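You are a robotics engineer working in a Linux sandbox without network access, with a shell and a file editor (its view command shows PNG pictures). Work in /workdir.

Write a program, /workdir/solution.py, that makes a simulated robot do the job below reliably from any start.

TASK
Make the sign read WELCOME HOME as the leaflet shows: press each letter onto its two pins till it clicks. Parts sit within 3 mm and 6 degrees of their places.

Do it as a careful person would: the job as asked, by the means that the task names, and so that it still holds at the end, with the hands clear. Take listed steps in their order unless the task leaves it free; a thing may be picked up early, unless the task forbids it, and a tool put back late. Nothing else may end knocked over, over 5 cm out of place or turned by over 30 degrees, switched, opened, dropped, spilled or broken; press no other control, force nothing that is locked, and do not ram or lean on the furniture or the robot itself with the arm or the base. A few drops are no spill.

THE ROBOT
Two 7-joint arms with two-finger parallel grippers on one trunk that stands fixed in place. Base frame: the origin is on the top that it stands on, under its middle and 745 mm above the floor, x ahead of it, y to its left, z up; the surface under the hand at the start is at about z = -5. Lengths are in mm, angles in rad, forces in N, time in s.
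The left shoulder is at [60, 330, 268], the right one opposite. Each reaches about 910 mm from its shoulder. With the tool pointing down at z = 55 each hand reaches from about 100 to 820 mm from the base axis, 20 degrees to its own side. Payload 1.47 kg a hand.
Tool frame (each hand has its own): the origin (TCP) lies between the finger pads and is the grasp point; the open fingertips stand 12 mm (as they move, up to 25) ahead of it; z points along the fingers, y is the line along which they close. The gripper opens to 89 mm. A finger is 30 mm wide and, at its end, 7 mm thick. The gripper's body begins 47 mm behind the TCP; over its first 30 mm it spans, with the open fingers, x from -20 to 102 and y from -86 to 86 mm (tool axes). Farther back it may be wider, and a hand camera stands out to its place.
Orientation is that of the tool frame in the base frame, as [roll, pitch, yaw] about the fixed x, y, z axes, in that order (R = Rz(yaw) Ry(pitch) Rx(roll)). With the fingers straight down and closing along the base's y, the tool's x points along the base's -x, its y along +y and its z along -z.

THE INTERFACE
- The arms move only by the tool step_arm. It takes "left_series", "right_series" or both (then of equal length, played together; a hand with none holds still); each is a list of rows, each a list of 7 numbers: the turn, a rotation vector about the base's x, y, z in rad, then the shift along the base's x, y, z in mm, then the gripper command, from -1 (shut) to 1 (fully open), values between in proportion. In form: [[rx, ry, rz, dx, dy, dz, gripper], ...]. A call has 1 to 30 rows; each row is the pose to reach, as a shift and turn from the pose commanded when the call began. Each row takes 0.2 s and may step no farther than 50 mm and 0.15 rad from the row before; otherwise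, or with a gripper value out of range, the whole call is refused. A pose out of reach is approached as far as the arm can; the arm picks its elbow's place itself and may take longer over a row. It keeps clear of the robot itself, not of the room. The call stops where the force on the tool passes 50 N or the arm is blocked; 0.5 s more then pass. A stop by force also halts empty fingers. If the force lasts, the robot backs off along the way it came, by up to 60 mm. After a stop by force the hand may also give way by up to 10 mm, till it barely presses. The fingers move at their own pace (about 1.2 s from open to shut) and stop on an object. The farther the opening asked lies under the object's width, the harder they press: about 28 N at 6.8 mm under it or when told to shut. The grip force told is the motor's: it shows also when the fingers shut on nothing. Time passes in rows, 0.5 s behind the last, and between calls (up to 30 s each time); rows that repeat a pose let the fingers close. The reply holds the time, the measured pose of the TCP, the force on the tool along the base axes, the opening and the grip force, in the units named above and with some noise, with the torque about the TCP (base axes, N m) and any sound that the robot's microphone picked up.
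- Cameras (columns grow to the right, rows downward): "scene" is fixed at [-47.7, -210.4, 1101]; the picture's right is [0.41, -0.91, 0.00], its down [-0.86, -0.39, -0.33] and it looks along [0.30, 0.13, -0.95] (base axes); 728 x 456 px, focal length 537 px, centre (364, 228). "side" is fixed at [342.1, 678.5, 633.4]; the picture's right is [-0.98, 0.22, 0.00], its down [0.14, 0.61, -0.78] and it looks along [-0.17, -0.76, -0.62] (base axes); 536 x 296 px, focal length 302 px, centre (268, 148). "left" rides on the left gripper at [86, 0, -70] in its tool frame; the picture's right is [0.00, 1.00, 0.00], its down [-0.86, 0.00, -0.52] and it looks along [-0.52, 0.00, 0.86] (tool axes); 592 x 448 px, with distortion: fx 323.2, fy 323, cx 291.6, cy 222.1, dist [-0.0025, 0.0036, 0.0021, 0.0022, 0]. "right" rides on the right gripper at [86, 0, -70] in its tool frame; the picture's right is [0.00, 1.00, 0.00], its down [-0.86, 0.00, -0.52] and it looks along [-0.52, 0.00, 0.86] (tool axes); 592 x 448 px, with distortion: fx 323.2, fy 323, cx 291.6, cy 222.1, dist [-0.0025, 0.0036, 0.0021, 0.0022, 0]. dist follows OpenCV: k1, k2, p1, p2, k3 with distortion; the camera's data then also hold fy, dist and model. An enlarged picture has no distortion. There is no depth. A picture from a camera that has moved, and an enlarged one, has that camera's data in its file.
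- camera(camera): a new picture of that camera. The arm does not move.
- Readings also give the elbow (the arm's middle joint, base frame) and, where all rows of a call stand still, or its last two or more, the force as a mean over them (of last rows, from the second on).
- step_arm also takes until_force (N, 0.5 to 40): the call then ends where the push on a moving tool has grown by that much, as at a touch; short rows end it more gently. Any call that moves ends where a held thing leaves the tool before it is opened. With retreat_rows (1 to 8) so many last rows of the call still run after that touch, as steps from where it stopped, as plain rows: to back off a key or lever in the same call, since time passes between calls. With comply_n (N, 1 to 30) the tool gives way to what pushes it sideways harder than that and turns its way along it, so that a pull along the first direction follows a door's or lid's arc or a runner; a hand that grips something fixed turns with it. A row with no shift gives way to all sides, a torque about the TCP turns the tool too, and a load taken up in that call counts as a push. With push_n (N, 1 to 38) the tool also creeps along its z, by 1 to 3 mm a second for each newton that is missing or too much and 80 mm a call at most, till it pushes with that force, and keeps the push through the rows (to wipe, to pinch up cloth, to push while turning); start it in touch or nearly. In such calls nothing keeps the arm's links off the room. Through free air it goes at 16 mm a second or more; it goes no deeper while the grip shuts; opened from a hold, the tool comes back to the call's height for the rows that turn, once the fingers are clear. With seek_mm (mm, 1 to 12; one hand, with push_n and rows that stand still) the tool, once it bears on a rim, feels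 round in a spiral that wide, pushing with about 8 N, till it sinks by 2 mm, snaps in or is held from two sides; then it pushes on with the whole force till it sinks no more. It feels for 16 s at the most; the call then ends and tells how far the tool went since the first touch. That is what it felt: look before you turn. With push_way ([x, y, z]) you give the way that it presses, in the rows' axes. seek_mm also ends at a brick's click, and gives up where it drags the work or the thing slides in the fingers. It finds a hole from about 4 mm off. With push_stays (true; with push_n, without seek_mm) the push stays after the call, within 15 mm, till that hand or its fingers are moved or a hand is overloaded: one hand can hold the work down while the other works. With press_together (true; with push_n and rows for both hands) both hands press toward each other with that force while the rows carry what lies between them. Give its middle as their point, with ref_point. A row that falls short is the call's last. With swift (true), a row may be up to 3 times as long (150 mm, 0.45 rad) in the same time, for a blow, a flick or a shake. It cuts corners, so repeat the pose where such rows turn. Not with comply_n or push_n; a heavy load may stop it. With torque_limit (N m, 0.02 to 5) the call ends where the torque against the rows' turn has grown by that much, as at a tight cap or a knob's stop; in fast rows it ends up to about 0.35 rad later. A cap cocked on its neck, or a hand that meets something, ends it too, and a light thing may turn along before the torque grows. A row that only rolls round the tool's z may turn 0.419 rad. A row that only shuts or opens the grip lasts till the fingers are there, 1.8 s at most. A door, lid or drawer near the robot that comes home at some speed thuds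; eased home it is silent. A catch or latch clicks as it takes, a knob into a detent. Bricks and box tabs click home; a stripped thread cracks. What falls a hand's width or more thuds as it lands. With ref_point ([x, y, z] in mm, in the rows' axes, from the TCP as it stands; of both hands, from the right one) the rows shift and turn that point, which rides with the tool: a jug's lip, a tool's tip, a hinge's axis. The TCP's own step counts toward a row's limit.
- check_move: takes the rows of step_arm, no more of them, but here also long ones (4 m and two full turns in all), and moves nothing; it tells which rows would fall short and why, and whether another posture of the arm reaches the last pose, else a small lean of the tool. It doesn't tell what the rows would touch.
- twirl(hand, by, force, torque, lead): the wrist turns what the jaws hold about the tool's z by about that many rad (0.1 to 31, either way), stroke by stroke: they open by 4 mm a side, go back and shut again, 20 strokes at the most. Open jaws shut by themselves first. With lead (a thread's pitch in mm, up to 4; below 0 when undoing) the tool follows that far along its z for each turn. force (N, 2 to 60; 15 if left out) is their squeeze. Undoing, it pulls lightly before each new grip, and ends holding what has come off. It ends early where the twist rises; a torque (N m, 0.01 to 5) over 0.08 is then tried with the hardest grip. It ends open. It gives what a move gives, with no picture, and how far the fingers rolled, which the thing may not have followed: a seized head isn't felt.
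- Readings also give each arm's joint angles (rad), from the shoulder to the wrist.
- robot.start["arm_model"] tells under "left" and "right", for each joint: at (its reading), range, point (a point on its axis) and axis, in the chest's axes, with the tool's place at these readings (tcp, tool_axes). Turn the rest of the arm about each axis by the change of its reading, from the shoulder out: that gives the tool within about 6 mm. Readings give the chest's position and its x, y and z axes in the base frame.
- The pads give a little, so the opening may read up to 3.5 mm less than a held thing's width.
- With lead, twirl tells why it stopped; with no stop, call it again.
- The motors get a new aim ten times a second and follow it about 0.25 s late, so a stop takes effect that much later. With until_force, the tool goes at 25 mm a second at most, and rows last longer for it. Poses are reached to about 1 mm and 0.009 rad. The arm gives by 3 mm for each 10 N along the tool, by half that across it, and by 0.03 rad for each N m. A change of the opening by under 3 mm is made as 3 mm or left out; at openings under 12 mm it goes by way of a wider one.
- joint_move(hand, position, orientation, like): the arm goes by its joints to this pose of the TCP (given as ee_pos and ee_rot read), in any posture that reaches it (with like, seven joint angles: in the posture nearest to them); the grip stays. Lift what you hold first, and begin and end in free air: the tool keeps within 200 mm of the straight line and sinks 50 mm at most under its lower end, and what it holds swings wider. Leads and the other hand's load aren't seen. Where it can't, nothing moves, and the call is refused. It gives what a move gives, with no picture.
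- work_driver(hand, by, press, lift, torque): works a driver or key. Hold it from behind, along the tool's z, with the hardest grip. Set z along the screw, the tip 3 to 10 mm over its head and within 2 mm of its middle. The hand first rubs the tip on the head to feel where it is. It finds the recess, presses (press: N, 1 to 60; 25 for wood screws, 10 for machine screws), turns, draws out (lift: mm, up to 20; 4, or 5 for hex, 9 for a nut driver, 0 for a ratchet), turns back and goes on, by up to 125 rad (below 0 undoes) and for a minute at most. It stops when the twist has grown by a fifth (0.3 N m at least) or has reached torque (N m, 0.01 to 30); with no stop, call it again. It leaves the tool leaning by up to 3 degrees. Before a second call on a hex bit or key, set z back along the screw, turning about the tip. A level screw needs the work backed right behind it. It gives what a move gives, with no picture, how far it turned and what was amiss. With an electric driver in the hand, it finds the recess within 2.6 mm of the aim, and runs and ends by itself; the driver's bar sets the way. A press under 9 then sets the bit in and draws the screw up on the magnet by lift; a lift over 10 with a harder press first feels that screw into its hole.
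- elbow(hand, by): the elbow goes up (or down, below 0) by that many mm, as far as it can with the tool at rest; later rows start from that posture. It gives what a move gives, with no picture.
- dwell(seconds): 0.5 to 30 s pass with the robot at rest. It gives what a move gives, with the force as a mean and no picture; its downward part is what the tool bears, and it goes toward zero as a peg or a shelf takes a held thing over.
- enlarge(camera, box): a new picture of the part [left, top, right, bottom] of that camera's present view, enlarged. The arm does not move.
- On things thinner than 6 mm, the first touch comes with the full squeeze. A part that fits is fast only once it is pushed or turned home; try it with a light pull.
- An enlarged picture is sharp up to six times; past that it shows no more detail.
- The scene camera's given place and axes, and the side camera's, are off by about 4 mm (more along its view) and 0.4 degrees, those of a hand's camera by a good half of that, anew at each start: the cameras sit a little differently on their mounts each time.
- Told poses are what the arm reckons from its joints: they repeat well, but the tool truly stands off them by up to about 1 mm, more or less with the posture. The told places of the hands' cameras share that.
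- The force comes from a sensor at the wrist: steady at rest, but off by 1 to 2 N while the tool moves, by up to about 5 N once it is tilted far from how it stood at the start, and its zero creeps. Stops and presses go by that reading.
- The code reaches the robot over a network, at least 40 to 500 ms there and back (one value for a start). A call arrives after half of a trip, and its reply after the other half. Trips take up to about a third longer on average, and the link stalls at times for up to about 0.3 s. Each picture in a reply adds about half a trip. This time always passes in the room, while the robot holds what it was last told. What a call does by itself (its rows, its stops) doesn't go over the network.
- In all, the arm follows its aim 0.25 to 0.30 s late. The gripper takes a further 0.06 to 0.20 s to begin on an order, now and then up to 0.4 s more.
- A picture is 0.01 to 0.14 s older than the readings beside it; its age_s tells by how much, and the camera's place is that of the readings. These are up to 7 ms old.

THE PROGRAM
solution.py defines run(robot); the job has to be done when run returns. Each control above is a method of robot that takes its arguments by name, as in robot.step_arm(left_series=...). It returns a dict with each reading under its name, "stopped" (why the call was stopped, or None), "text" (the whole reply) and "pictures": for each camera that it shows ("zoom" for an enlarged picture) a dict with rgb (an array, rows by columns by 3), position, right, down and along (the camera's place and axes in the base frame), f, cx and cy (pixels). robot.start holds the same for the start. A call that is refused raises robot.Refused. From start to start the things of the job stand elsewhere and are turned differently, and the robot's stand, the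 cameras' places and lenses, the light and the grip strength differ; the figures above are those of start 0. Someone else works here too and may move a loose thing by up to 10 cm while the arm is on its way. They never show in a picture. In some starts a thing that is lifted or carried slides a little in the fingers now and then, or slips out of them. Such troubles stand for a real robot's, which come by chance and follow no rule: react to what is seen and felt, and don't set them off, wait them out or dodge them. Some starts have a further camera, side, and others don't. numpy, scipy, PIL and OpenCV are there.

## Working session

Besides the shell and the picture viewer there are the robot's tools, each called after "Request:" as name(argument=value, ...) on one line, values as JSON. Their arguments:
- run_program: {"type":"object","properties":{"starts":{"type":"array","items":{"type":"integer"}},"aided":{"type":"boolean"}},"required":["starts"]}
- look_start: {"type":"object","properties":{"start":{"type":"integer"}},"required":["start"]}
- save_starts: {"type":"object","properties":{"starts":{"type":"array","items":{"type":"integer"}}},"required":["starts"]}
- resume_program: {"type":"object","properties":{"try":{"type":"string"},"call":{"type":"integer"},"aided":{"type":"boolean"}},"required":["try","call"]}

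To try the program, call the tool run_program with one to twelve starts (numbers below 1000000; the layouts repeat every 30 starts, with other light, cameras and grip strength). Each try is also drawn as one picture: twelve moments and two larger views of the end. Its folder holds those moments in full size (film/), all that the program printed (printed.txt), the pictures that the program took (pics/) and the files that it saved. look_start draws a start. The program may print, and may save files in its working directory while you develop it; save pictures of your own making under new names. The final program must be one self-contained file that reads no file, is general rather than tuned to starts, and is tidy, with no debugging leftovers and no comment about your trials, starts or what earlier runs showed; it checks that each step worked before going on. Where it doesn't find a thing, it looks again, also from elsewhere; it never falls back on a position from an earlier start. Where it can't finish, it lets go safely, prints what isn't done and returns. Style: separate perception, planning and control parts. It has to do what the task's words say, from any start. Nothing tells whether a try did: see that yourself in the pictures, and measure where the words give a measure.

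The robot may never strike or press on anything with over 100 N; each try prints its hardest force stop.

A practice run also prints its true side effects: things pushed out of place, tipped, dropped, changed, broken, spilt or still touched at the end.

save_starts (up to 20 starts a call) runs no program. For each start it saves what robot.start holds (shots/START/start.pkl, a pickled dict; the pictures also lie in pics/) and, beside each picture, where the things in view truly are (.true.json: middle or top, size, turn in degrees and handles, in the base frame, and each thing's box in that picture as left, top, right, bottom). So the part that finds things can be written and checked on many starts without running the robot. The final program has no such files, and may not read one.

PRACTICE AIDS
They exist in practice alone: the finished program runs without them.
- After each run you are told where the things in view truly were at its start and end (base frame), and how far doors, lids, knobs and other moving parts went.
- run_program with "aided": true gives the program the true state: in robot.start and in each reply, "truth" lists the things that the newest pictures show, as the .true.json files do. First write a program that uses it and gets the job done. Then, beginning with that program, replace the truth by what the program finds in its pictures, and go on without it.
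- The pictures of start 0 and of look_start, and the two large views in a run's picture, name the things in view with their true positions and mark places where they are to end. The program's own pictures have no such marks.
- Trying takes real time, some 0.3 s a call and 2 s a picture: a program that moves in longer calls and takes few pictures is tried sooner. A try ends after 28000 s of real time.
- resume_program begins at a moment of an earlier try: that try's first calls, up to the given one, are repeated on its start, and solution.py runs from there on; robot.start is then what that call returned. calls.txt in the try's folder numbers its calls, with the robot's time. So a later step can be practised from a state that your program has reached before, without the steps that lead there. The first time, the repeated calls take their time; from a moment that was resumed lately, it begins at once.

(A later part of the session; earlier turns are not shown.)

Request:
run_program(starts=[222,223,224,225,226,227,228,229,230,231,232,233])

```text
start 222: the program ran to its end; ended at 635 s after 339 calls; force stops 0; side effects: none; picture: runs/028_start222/film.png
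truly, at the start (base frame, mm): sign board middle [374.0, -185.0, 8.0], turned -84.0 degrees; wooden w letter middle [276.0, -486.0, 3.0], turned 110.0 degrees; wooden e letter middle [286.0, 148.0, 3.0], turned 103.0 degrees; wooden l letter middle [386.0, -493.0, 3.0], turned 56.0 degrees; wooden c letter middle [451.0, 152.0, 3.0], turned -95.0 degrees; wooden o letter middle [134.0, -185.0, 3.0], turned 43.0 degrees; wooden m letter middle [230.0, 69.0, 3.0], turned 96.0 degrees; wooden e letter middle [577.0, -535.0, 3.0], turned -2.0 degrees; wooden h letter middle [377.0, 96.0, 3.0], turned 145.0 degrees; wooden o letter middle [135.0, 196.0, 3.0], turned -49.0 degrees; wooden m letter middle [218.0, -600.0, 3.0], turned -70.0 degrees; wooden e letter middle [558.0, 252.0, 3.0], turned 173.0 degrees; sign leaflet middle [603.0, -158.0, 127.0], turned -81.0 degrees
truly, at the end (base frame, mm): sign board middle [374.0, -185.0, 8.0], turned -84.0 degrees; wooden w letter middle [398.0, -20.0, 19.0], turned -84.0 degrees; wooden e letter middle [405.0, -79.0, 19.0], turned -84.0 degrees; wooden l letter middle [410.0, -127.0, 19.0], turned -84.0 degrees; wooden c letter middle [416.0, -179.0, 19.0], turned -83.0 degrees; wooden o letter middle [422.0, -235.0, 19.0], turned 96.0 degrees; wooden m letter middle [336.0, -220.0, 19.0], turned -84.0 degrees; wooden e letter middle [436.0, -351.0, 19.0], turned -83.0 degrees; wooden h letter middle [323.0, -105.0, 19.0], turned 96.0 degrees; wooden o letter middle [329.0, -160.0, 19.0], turned -84.0 degrees; wooden m letter middle [429.0, -295.0, 19.0], turned -84.0 degrees; wooden e letter middle [342.0, -275.0, 19.0], turned -84.0 degrees
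RESULT 11 11 631.4
The sign reads WELCOME HOME.
real 835 cpu 44

start 223: the program ran to its end; ended at 1017 s after 554 calls; force stops 0; side effects: none; picture: runs/028_start223/film.png
truly, at the start (base frame, mm): sign board middle [215.0, -18.0, 13.0], turned -88.0 degrees; wooden w letter middle [266.0, -441.0, 8.0], turned 46.0 degrees; wooden e letter middle [181.0, 340.0, 8.0], turned -100.0 degrees; wooden l letter middle [366.0, -142.0, 8.0], turned 91.0 degrees; wooden c letter middle [182.0, 428.0, 8.0], turned 96.0 degrees; wooden o letter middle [180.0, -493.0, 8.0], turned -56.0 degrees; wooden m letter middle [70.0, -152.0, 8.0], turned 20.0 degrees; wooden e letter middle [-37.0, -220.0, 8.0], turned -158.0 degrees; wooden h letter middle [400.0, 392.0, 8.0], turned -24.0 degrees; wooden o letter middle [260.0, 286.0, 8.0], turned 12.0 degrees; wooden m letter middle [235.0, -325.0, 8.0], turned -146.0 degrees; wooden e letter middle [173.0, 252.0, 8.0], turned 168.0 degrees; sign leaflet middle [500.0, -18.0, 132.0], turned -88.0 degrees
truly, at the end (base frame, mm): sign board middle [215.0, -17.0, 13.0], turned -88.0 degrees; wooden w letter middle [252.0, 145.0, 24.0], turned -89.0 degrees; wooden e letter middle [254.0, 85.0, 24.0], turned -88.0 degrees; wooden l letter middle [255.0, 37.0, 24.0], turned -88.0 degrees; wooden c letter middle [257.0, -15.0, 24.0], turned -88.0 degrees; wooden o letter middle [172.0, 11.0, 24.0], turned 92.0 degrees; wooden m letter middle [174.0, -49.0, 24.0], turned -89.0 degrees; wooden e letter middle [262.0, -188.0, 24.0], turned -88.0 degrees; wooden h letter middle [170.0, 66.0, 24.0], turned -88.0 degrees; wooden o letter middle [259.0, -72.0, 24.0], turned 92.0 degrees; wooden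 m letter middle [260.0, -132.0, 24.0], turned -88.0 degrees; wooden e letter middle [176.0, -105.0, 24.0], turned -88.0 degrees
E (2w): it does not show from over it. 74.2
E (7w): it slipped out of the fingers. 434.7
E (4h): it slipped out of the fingers. 753.1
E (4h): it slipped out of the fingers. 791.3
E (4h): it slipped out of the fingers. 822.5
E (4h): it does not click, so it may have landed face down. 894.0
E (4h): it slipped out of the fingers. 949.7
RESULT 11 11 1011.2
The sign reads WELCOME HOME.
real 1224 cpu 114

start 224: the program ran to its end; ended at 552 s after 307 calls; force stops 0; side effects: none; picture: runs/028_start224/film.png
truly, at the start (base frame, mm): sign board middle [316.0, -111.0, 6.0], turned -91.0 degrees; wooden w letter middle [102.0, -490.0, 1.0], turned 8.0 degrees; wooden e letter middle [456.0, 317.0, 1.0], turned 29.0 degrees; wooden l letter middle [366.0, -388.0, 1.0], turned 170.0 degrees; wooden c letter middle [347.0, 283.0, 1.0], turned -179.0 degrees; wooden o letter middle [48.0, -210.0, 1.0], turned 79.0 degrees; wooden m letter middle [102.0, -70.0, 1.0], turned 138.0 degrees; wooden e letter middle [496.0, -517.0, 1.0], turned -33.0 degrees; wooden h letter middle [452.0, 82.0, 1.0], turned 180.0 degrees; wooden o letter middle [432.0, 212.0, 1.0], turned 153.0 degrees; wooden m letter middle [274.0, -507.0, 1.0], turned 18.0 degrees; wooden e letter middle [247.0, 155.0, 1.0], turned -60.0 degrees; sign leaflet middle [615.0, -128.0, 125.0], turned -89.0 degrees
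truly, at the end (base frame, mm): sign board middle [316.0, -110.0, 6.0], turned -91.0 degrees; wooden w letter middle [362.0, 50.0, 17.0], turned -91.0 degrees; wooden e letter middle [272.0, -195.0, 17.0], turned -91.0 degrees; wooden l letter middle [359.0, -58.0, 17.0], turned -91.0 degrees; wooden c letter middle [358.0, -110.0, 17.0], turned -91.0 degrees; wooden o letter middle [275.0, -79.0, 17.0], turned 89.0 degrees; wooden m letter middle [273.0, -139.0, 17.0], turned -92.0 degrees; wooden e letter middle [353.0, -283.0, 17.0], turned -91.0 degrees; wooden h letter middle [276.0, -24.0, 17.0], turned 89.0 degrees; wooden o letter middle [356.0, -167.0, 17.0], turned 89.0 degrees; wooden m letter middle [355.0, -227.0, 17.0], turned -91.0 degrees; wooden e letter middle [361.0, -10.0, 17.0], turned -91.0 degrees
RESULT 11 11 547.9
The sign reads WELCOME HOME.
real 712 cpu 47

start 225: the program ran to its end; ended at 675 s after 317 calls; force stops 0; side effects: none; picture: runs/028_start225/film.png
truly, at the start (base frame, mm): sign board middle [338.0, -179.0, 11.0], turned -86.0 degrees; wooden w letter middle [559.0, -466.0, 6.0], turned -15.0 degrees; wooden e letter middle [482.0, -45.0, 6.0], turned -170.0 degrees; wooden l letter middle [461.0, -498.0, 6.0], turned 133.0 degrees; wooden c letter middle [363.0, 156.0, 6.0], turned 154.0 degrees; wooden o letter middle [675.0, -523.0, 6.0], turned 4.0 degrees; wooden m letter middle [155.0, -36.0, 6.0], turned 138.0 degrees; wooden e letter middle [218.0, -479.0, 6.0], turned -13.0 degrees; wooden h letter middle [121.0, 211.0, 6.0], turned -114.0 degrees; wooden o letter middle [570.0, 241.0, 6.0], turned 127.0 degrees; wooden m letter middle [319.0, -535.0, 6.0], turned -96.0 degrees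; wooden e letter middle [234.0, 166.0, 6.0], turned -58.0 degrees; sign leaflet middle [641.0, -165.0, 131.0], turned -86.0 degrees
truly, at the end (base frame, mm): sign board middle [338.0, -178.0, 11.0], turned -86.0 degrees; wooden w letter middle [370.0, -15.0, 23.0], turned -87.0 degrees; wooden e letter middle [373.0, -75.0, 23.0], turned -86.0 degrees; wooden l letter middle [376.0, -122.0, 23.0], turned -86.0 degrees; wooden c letter middle [379.0, -174.0, 23.0], turned -86.0 degrees; wooden o letter middle [294.0, -151.0, 23.0], turned 94.0 degrees; wooden m letter middle [387.0, -291.0, 23.0], turned -87.0 degrees; wooden e letter middle [301.0, -267.0, 23.0], turned -86.0 degrees; wooden h letter middle [290.0, -96.0, 23.0], turned -86.0 degrees; wooden o letter middle [383.0, -231.0, 23.0], turned -86.0 degrees; wooden m letter middle [298.0, -211.0, 23.0], turned -87.0 degrees; wooden e letter middle [390.0, -347.0, 23.0], turned -86.0 degrees
RESULT 11 11 670.6
The sign reads WELCOME HOME.
real 856 cpu 50

start 226: the program ran to its end; ended at 699 s after 369 calls; force stops 0; side effects: none; picture: runs/028_start226/film.png
truly, at the start (base frame, mm): sign board middle [293.0, -57.0, 6.0], turned 95.0 degrees; wooden w letter middle [236.0, -558.0, 1.0], turned 121.0 degrees; wooden e letter middle [26.0, 155.0, 1.0], turned -101.0 degrees; wooden l letter middle [377.0, -518.0, 1.0], turned 76.0 degrees; wooden c letter middle [421.0, 221.0, 1.0], turned 148.0 degrees; wooden o letter middle [154.0, -417.0, 1.0], turned -42.0 degrees; wooden m letter middle [567.0, 289.0, 1.0], turned -109.0 degrees; wooden e letter middle [667.0, -383.0, 1.0], turned 89.0 degrees; wooden h letter middle [292.0, 218.0, 1.0], turned -6.0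 degrees; wooden o letter middle [458.0, 419.0, 1.0], turned -87.0 degrees; wooden m letter middle [461.0, -126.0, 1.0], turned 159.0 degrees; wooden e letter middle [377.0, 320.0, 1.0], turned 80.0 degrees; sign leaflet middle [611.0, -48.0, 125.0], turned -87.0 degrees
truly, at the end (base frame, mm): sign board middle [294.0, -58.0, 6.0], turned 95.0 degrees; wooden w letter middle [267.0, -222.0, 17.0], turned 95.0 degrees; wooden e letter middle [328.0, 32.0, 17.0], turned 95.0 degrees; wooden l letter middle [257.0, -114.0, 17.0], turned 95.0 degrees; wooden c letter middle [252.0, -62.0, 17.0], turned 95.0 degrees; wooden o letter middle [339.0, -83.0, 17.0], turned 95.0 degrees; wooden m letter middle [333.0, -23.0, 17.0], turned 95.0 degrees; wooden e letter middle [236.0, 110.0, 17.0], turned 95.0 degrees; wooden h letter middle [344.0, -138.0, 17.0], turned -85.0 degrees; wooden o letter middle [247.0, -6.0, 17.0], turned 95.0 degrees; wooden m letter middle [242.0, 54.0, 17.0], turned 95.0 degrees; wooden e letter middle [261.0, -162.0, 17.0], turned 95.0 degrees
H (1h): it slipped out of the fingers. 387.6
E (4h): the fingers did not get hold of it. 626.7
RESULT 11 11 695.7
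The sign reads WELCOME HOME.
real 918 cpu 73

start 227: the program ran to its end; ended at 1081 s after 575 calls; force stops 0; side effects: none; picture: runs/028_start227/film.png
truly, at the start (base frame, mm): sign board middle [315.0, -13.0, 12.0], turned -95.0 degrees; wooden w letter middle [282.0, -367.0, 7.0], turned -81.0 degrees; wooden e letter middle [525.0, 329.0, 7.0], turned 34.0 degrees; wooden l letter middle [517.0, -284.0, 7.0], turned -3.0 degrees; wooden c letter middle [302.0, 309.0, 7.0], turned 35.0 degrees; wooden o letter middle [128.0, -255.0, 7.0], turned -18.0 degrees; wooden m letter middle [411.0, 347.0, 7.0], turned 158.0 degrees; wooden e letter middle [378.0, -294.0, 7.0], turned 166.0 degrees; wooden h letter middle [103.0, 197.0, 7.0], turned 126.0 degrees; wooden o letter middle [187.0, 295.0, 7.0], turned 156.0 degrees; wooden m letter middle [429.0, -380.0, 7.0], turned 163.0 degrees; wooden e letter middle [150.0, 393.0, 7.0], turned 168.0 degrees; sign leaflet middle [603.0, 17.0, 132.0], turned -90.0 degrees
truly, at the end (base frame, mm): sign board middle [314.0, -14.0, 12.0], turned -95.0 degrees; wooden w letter middle [369.0, 143.0, 23.0], turned -95.0 degrees; wooden e letter middle [364.0, 84.0, 23.0], turned -94.0 degrees; wooden l letter middle [360.0, 36.0, 23.0], turned -95.0 degrees; wooden c letter middle [356.0, -16.0, 23.0], turned -95.0 degrees; wooden o letter middle [274.0, 19.0, 23.0], turned -95.0 degrees; wooden m letter middle [270.0, -41.0, 23.0], turned -95.0 degrees; wooden e letter middle [342.0, -189.0, 23.0], turned -95.0 degrees; wooden h letter middle [279.0, 74.0, 23.0], turned -95.0 degrees; wooden o letter middle [351.0, -73.0, 23.0], turned 85.0 degrees; wooden m letter middle [347.0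, -133.0, 23.0], turned -95.0 degrees; wooden e letter middle [265.0, -97.0, 23.0], turned -94.0 degrees
W (1w): it slipped out of the fingers. 31.8
W (1w): it does not click, so it may have landed face down. 123.1
W (1w): it slipped out of the fingers. 208.0
W (1w): it does not click, so it may have landed face down. 299.3
W (1w): it does not show from over it. 344.3
C (4w): it slipped out of the fingers. 560.2
E (4h): it slipped out of the fingers. 1026.2
RESULT 11 11 1077.7
The sign reads WELCOME HOME.
real 1302 cpu 117

start 228: the program ran to its end; ended at 680 s after 358 calls; force stops 0; side effects: none; picture: runs/028_start228/film.png
truly, at the start (base frame, mm): sign board middle [347.0, 8.0, 9.0], turned -86.0 degrees; wooden w letter middle [499.0, -387.0, 4.0], turned -149.0 degrees; wooden e letter middle [356.0, 296.0, 4.0], turned 86.0 degrees; wooden l letter middle [212.0, -124.0, 4.0], turned 179.0 degrees; wooden c letter middle [162.0, 436.0, 4.0], turned 124.0 degrees; wooden o letter middle [283.0, -355.0, 4.0], turned -89.0 degrees; wooden m letter middle [252.0, 286.0, 4.0], turned -19.0 degrees; wooden e letter middle [555.0, -203.0, 4.0], turned -72.0 degrees; wooden h letter middle [461.0, 296.0, 4.0], turned -76.0 degrees; wooden o letter middle [308.0, 378.0, 4.0], turned 32.0 degrees; wooden m letter middle [151.0, -24.0, 4.0], turned -47.0 degrees; wooden e letter middle [46.0, 144.0, 4.0], turned -8.0 degrees; sign leaflet middle [555.0, 50.0, 129.0], turned -87.0 degrees
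truly, at the end (base frame, mm): sign board middle [347.0, 9.0, 9.0], turned -86.0 degrees; wooden w letter middle [378.0, 172.0, 20.0], turned -86.0 degrees; wooden e letter middle [382.0, 112.0, 20.0], turned -86.0 degrees; wooden l letter middle [385.0, 64.0, 20.0], turned -86.0 degrees; wooden c letter middle [389.0, 12.0, 20.0], turned -86.0 degrees; wooden o letter middle [303.0, 35.0, 20.0], turned -86.0 degrees; wooden m letter middle [307.0, -25.0, 20.0], turned -86.0 degrees; wooden e letter middle [310.0, -80.0, 20.0], turned -86.0 degrees; wooden h letter middle [299.0, 90.0, 20.0], turned 94.0 degrees; wooden o letter middle [392.0, -44.0, 20.0], turned 94.0 degrees; wooden m letter middle [396.0, -104.0, 20.0], turned -86.0 degrees; wooden e letter middle [400.0, -160.0, 20.0], turned -86.0 degrees
O (5w): the fingers did not get hold of it. 273.4
RESULT 11 11 674.8
The sign reads WELCOME HOME.
real 857 cpu 58

start 229: the program ran to its end; ended at 615 s after 316 calls; force stops 0; side effects: none; picture: runs/028_start229/film.png
truly, at the start (base frame, mm): sign board middle [341.0, -91.0, 10.0], turned -88.0 degrees; wooden w letter middle [278.0, -385.0, 5.0], turned -74.0 degrees; wooden e letter middle [166.0, 41.0, 5.0], turned 57.0 degrees; wooden l letter middle [409.0, -365.0, 5.0], turned -69.0 degrees; wooden c letter middle [410.0, 249.0, 5.0], turned 23.0 degrees; wooden o letter middle [132.0, -93.0, 5.0], turned 154.0 degrees; wooden m letter middle [216.0, 229.0, 5.0], turned -38.0 degrees; wooden e letter middle [333.0, -564.0, 5.0], turned -40.0 degrees; wooden h letter middle [494.0, 195.0, 5.0], turned -163.0 degrees; wooden o letter middle [321.0, 245.0, 5.0], turned -67.0 degrees; wooden m letter middle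 [424.0, -469.0, 5.0], turned -45.0 degrees; wooden e letter middle [650.0, 170.0, 5.0], turned -170.0 degrees; sign leaflet middle [564.0, -97.0, 130.0], turned -88.0 degrees
truly, at the end (base frame, mm): sign board middle [342.0, -91.0, 10.0], turned -88.0 degrees; wooden w letter middle [377.0, 71.0, 21.0], turned -88.0 degrees; wooden e letter middle [391.0, -261.0, 21.0], turned -88.0 degrees; wooden l letter middle [381.0, -36.0, 21.0], turned -88.0 degrees; wooden c letter middle [384.0, -88.0, 21.0], turned -87.0 degrees; wooden o letter middle [386.0, -145.0, 21.0], turned 92.0 degrees; wooden m letter middle [301.0, -124.0, 21.0], turned -88.0 degrees; wooden e letter middle [379.0, 11.0, 21.0], turned -87.0 degrees; wooden h letter middle [296.0, -9.0, 21.0], turned -88.0 degrees; wooden o letter middle [298.0, -64.0, 21.0], turned 92.0 degrees; wooden m letter middle [389.0, -205.0, 21.0], turned -87.0 degrees; wooden e letter middle [303.0, -179.0, 21.0], turned -88.0 degrees
E (7w): it slipped out of the fingers. 326.7
RESULT 11 11 610.4
The sign reads WELCOME HOME.
real 827 cpu 51

start 230: the program ran to its end; ended at 555 s after 309 calls; force stops 0; side effects: none; picture: runs/028_start230/film.png
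truly, at the start (base frame, mm): sign board middle [310.0, -73.0, 7.0], turned -95.0 degrees; wooden w letter middle [203.0, -393.0, 2.0], turned 109.0 degrees; wooden e letter middle [460.0, 352.0, 2.0], turned -101.0 degrees; wooden l letter middle [384.0, -434.0, 2.0], turned 33.0 degrees; wooden c letter middle [405.0, 229.0, 2.0], turned 89.0 degrees; wooden o letter middle [56.0, -521.0, 2.0], turned -37.0 degrees; wooden m letter middle [190.0, 216.0, 2.0], turned 93.0 degrees; wooden e letter middle [284.0, -367.0, 2.0], turned -43.0 degrees; wooden h letter middle [68.0, 84.0, 2.0], turned -59.0 degrees; wooden o letter middle [249.0, 365.0, 2.0], turned -36.0 degrees; wooden m letter middle [323.0, -525.0, 2.0], turned -161.0 degrees; wooden e letter middle [273.0, 276.0, 2.0], turned 157.0 degrees; sign leaflet middle [561.0, -131.0, 127.0], turned -88.0 degrees
truly, at the end (base frame, mm): sign board middle [310.0, -74.0, 7.0], turned -95.0 degrees; wooden w letter middle [367.0, 83.0, 18.0], turned -95.0 degrees; wooden e letter middle [361.0, 23.0, 18.0], turned -95.0 degrees; wooden l letter middle [357.0, -25.0, 18.0], turned -95.0 degrees; wooden c letter middle [352.0, -76.0, 18.0], turned -95.0 degrees; wooden o letter middle [271.0, -40.0, 18.0], turned 85.0 degrees; wooden m letter middle [266.0, -100.0, 18.0], turned -96.0 degrees; wooden e letter middle [261.0, -156.0, 18.0], turned -95.0 degrees; wooden h letter middle [276.0, 14.0, 18.0], turned 85.0 degrees; wooden o letter middle [347.0, -133.0, 18.0], turned -95.0 degrees; wooden m letter middle [342.0, -193.0, 18.0], turned -95.0 degrees; wooden e letter middle [337.0, -249.0, 18.0], turned -95.0 degrees
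RESULT 11 11 550.4
The sign reads WELCOME HOME.
real 788 cpu 45

start 231: the program ran to its end; ended at 599 s after 322 calls; force stops 0; side effects: none; picture: runs/028_start231/film.png
truly, at the start (base frame, mm): sign board middle [364.0, -218.0, 7.0], turned -93.0 degrees; wooden w letter middle [140.0, -468.0, 2.0], turned 69.0 degrees; wooden e letter middle [300.0, 162.0, 2.0], turned 119.0 degrees; wooden l letter middle [500.0, -532.0, 2.0], turned 30.0 degrees; wooden c letter middle [584.0, 135.0, 2.0], turned 49.0 degrees; wooden o letter middle [373.0, -520.0, 2.0], turned 40.0 degrees; wooden m letter middle [141.0, -30.0, 2.0], turned -132.0 degrees; wooden e letter middle [40.0, -234.0, 2.0], turned -45.0 degrees; wooden h letter middle [296.0, 352.0, 2.0], turned -16.0 degrees; wooden o letter middle [376.0, 95.0, 2.0], turned 12.0 degrees; wooden m letter middle [259.0, -583.0, 2.0], turned -118.0 degrees; wooden e letter middle [344.0, 243.0, 2.0], turned 125.0 degrees; sign leaflet middle [580.0, -143.0, 127.0], turned -92.0 degrees
truly, at the end (base frame, mm): sign board middle [364.0, -218.0, 7.0], turned -93.0 degrees; wooden w letter middle [414.0, -60.0, 18.0], turned -93.0 degrees; wooden e letter middle [397.0, -392.0, 18.0], turned -93.0 degrees; wooden l letter middle [408.0, -167.0, 18.0], turned -93.0 degrees; wooden c letter middle [406.0, -219.0, 18.0], turned -92.0 degrees; wooden o letter middle [403.0, -276.0, 18.0], turned -93.0 degrees; wooden m letter middle [320.0, -247.0, 18.0], turned -93.0 degrees; wooden e letter middle [411.0, -119.0, 18.0], turned -93.0 degrees; wooden h letter middle [326.0, -132.0, 18.0], turned 87.0 degrees; wooden o letter middle [323.0, -187.0, 18.0], turned 87.0 degrees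; wooden m letter middle [400.0, -336.0, 18.0], turned -93.0 degrees; wooden e letter middle [318.0, -303.0, 18.0], turned -93.0 degrees
RESULT 11 11 594.1
The sign reads WELCOME HOME.
real 801 cpu 48

start 232: the program ran to its end; ended at 614 s after 325 calls; force stops 0; side effects: none; picture: runs/028_start232/film.png
truly, at the start (base frame, mm): sign board middle [305.0, -66.0, 5.0], turned -89.0 degrees; wooden w letter middle [319.0, -515.0, 0.0], turned 141.0 degrees; wooden e letter middle [110.0, -87.0, 0.0], turned 157.0 degrees; wooden l letter middle [440.0, -256.0, 0.0], turned -17.0 degrees; wooden c letter middle [409.0, 227.0, 0.0], turned -26.0 degrees; wooden o letter middle [240.0, -423.0, 0.0], turned 98.0 degrees; wooden m letter middle [527.0, 168.0, 0.0], turned -8.0 degrees; wooden e letter middle [352.0, -427.0, 0.0], turned 15.0 degrees; wooden h letter middle [529.0, 330.0, 0.0], turned -7.0 degrees; wooden o letter middle [267.0, 215.0, 0.0], turned 71.0 degrees; wooden m letter middle [544.0, -413.0, 0.0], turned 86.0 degrees; wooden e letter middle [246.0, 395.0, 0.0], turned -77.0 degrees; sign leaflet middle [597.0, -124.0, 124.0], turned -93.0 degrees
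truly, at the end (base frame, mm): sign board middle [305.0, -66.0, 5.0], turned -89.0 degrees; wooden w letter middle [344.0, 96.0, 16.0], turned -89.0 degrees; wooden e letter middle [345.0, 36.0, 16.0], turned -89.0 degrees; wooden l letter middle [346.0, -12.0, 16.0], turned -89.0 degrees; wooden c letter middle [347.0, -64.0, 16.0], turned -89.0 degrees; wooden o letter middle [263.0, -37.0, 16.0], turned -89.0 degrees; wooden m letter middle [349.0, -181.0, 16.0], turned -89.0 degrees; wooden e letter middle [350.0, -237.0, 16.0], turned -89.0 degrees; wooden h letter middle [262.0, 18.0, 16.0], turned -89.0 degrees; wooden o letter middle [348.0, -121.0, 16.0], turned 91.0 degrees; wooden m letter middle [264.0, -97.0, 16.0], turned -89.0 degrees; wooden e letter middle [265.0, -153.0, 16.0], turned -89.0 degrees
W (1w): the fingers did not get hold of it. 24.7
E (2w): it slipped out of the fingers. 88.8
M (6w): it slipped out of the fingers. 319.4
RESULT 11 11 608.3
The sign reads WELCOME HOME.
real 822 cpu 51

start 233: the program ran to its end; ended at 604 s after 318 calls; force stops 0; side effects: none; picture: runs/028_start233/film.png
truly, at the start (base frame, mm): sign board middle [334.0, 19.0, 9.0], turned -88.0 degrees; wooden w letter middle [571.0, -323.0, 4.0], turned -168.0 degrees; wooden e letter middle [179.0, 19.0, 4.0], turned 132.0 degrees; wooden l letter middle [153.0, -128.0, 4.0], turned -53.0 degrees; wooden c letter middle [383.0, 348.0, 4.0], turned 91.0 degrees; wooden o letter middle [440.0, -352.0, 4.0], turned 36.0 degrees; wooden m letter middle [298.0, 297.0, 4.0], turned -151.0 degrees; wooden e letter middle [226.0, -346.0, 4.0], turned 36.0 degrees; wooden h letter middle [29.0, 133.0, 4.0], turned 149.0 degrees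; wooden o letter middle [517.0, 274.0, 4.0], turned -18.0 degrees; wooden m letter middle [164.0, -432.0, 4.0], turned 36.0 degrees; wooden e letter middle [380.0, 480.0, 4.0], turned 43.0 degrees; sign leaflet middle [578.0, 0.0, 129.0], turned -87.0 degrees
truly, at the end (base frame, mm): sign board middle [334.0, 19.0, 9.0], turned -88.0 degrees; wooden w letter middle [370.0, 182.0, 20.0], turned -88.0 degrees; wooden e letter middle [372.0, 122.0, 20.0], turned -87.0 degrees; wooden l letter middle [374.0, 74.0, 20.0], turned -88.0 degrees; wooden c letter middle [376.0, 22.0, 20.0], turned -88.0 degrees; wooden o letter middle [378.0, -35.0, 20.0], turned -88.0 degrees; wooden m letter middle [380.0, -95.0, 20.0], turned -88.0 degrees; wooden e letter middle [295.0, -68.0, 20.0], turned -88.0 degrees; wooden h letter middle [289.0, 102.0, 20.0], turned -88.0 degrees; wooden o letter middle [291.0, 47.0, 20.0], turned 92.0 degrees; wooden m letter middle [293.0, -13.0, 20.0], turned -88.0 degrees; wooden e letter middle [382.0, -151.0, 20.0], turned -87.0 degrees
RESULT 11 11 599.2
The sign reads WELCOME HOME.
real 844 cpu 45
```

```bash
cd /workdir; ls runs/028_start223 | tr '\n' ' '; echo; grep " pick\| lay\| mount \|Trouble\|SLOT\| drag" runs/028_start223/log.txt | tail -24 | sed 's/Trouble with . (letter . of [A-Z]*)//; s/play.*//' | cut -c1-90; echo; grep " pick\| lay\| mount \|Trouble\|SLOT\| drag\|askew W" runs/028_start227/log.txt | head -42 | sed 's/Trouble with . (letter . of [A-Z]*)//; s/play.*//' | cut -c1-90
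```

```text
calls.txt film film.png log.txt pics printed.txt solution.py start.pkl states.pkl 
 pick [398.82 391.61  12.84] -24 left 0 lie 1 lean 0.0 
 mount 1.2
SLOT O 582.0
 pick [ 179.83 -491.09   14.82] -56 right 0 lie 1 lean 0.2 
 mount 0.3
SLOT M 628.0
 pick [  68.86 -153.27   14.71] 20 right 2 lie 1 lean 0.2 
 mount 0.3
SLOT E 700.3
 pick [174.03 252.78  15.41] 168 left 0 lie 1 lean 0.4 
 lay [389.97 269.88  -1.04] 0.9
 pick [389.97 269.88  14.96] -135 right 0 lie 1 lean 0.0 
 pick [386.28 265.08  16.12] -145 right 0 lie 1 lean 0.0 
 mount 1.5
 pick [341.09 219.51  17.  ] -166 right 5 lie 0 lean 0.0 
 lay [358.91 298.79  -1.04] 3.7
 pick [340.42 274.26  15.54] -108 right 0 lie 1 lean 0.0 
 mount 2.3
 pick [ 175.45 -104.97   15.26] -88 left 0 lie -1 lean 0.0 
 lay [389.97 269.88  -0.74] 0.2
 pick [389.97 269.88  -0.74] -135 left 0 lie -1 lean 0.5 
 lay [330.01 267.74  -0.74] 1.8
 pick [392.39 354.58  16.2 ] -89 left 0 lie 1 lean 0.0 
 mount 2.3

SLOT W 11.7
 pick [ 283.38 -366.53   12.22] -80 right 2 lie 1 lean 0.0 
 mount 0.1
  askew W [ 288. -323.    8.] z1.00 s0.90
 pick [ 288.29 -323.38   15.74] 128 left 0 lie 1 lean 0.0 
 mount 0.4
 pick [369.61 143.15  14.75] 85 right 0 lie -1 lean 0.0 
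  askew W [369. 143.  23.] z-1.00 s0.99
 lay [106.23  79.37  -1.25] 0.1
 pick [106.23  79.37  -1.25] 0 right 2 lie -1 lean 1.0 
  askew W [105.  80.   7.] z-1.00 s0.99
 lay [140.37 -69.74  -1.25] 0.8
 pick [133.78 -74.46  22.31] -45 left 6 lie 0 lean 0.0 
  askew W [139. -67.  23.] z0.00 s1.00
 pick [ 80.3  -76.76  14.67] 46 left 3 lie 1 lean 0.4 
 lay [140.37 -69.74  -1.25] 0.6
 pick [140.37 -69.74  14.75] 45 left 0 lie 1 lean 0.0 
 mount 0.1
 pick [368.19 144.33  14.67] 85 right 0 lie -1 lean 0.0 
  askew W [369. 143.  23.] z-1.00 s0.99 W [319. 244.  23.] z-0.01 s0.68
 lay [105.4  109.36  -1.33] 0.2
 pick [326.28 246.22  23.43] 104 right 6 lie 0 lean 0.0 
 pick [105.4  109.36  -1.33] 135 left 1 lie -1 lean 1.0 
  askew W [105. 110.   7.] z-1.00 s1.00
 lay [140.37 -69.74  -1.33] 0.8
 pick [133.78 -65.02  22.22] -135 left 6 lie 0 lean 0.0 
  askew W [141. -71.  23.] z0.01 s0.98
 lay [165.38 111.02  -1.33] 0.5
 pick [164.05 109.47  14.67] 101 right 0 lie 1 lean 0.0 
 mount 0.1
SLOT E 449.1
 pick [524.16 329.22  14.35] 34 left 0 lie 1 lean 0.0 
 mount 0.1
SLOT L 496.3
 pick [ 514.79 -283.73   15.32] -3 right 0 lie 1 lean 0.0 
 mount 0.1
SLOT C 546.0
 pick [301.88 308.42  14.57] 35 right 0 lie 1 lean 0.0 
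 mount 0.1
 pick [327.54 282.23  14.24] 15 right 0 lie 1 lean 0.0 
 mount 0.1
SLOT O 611.8
```

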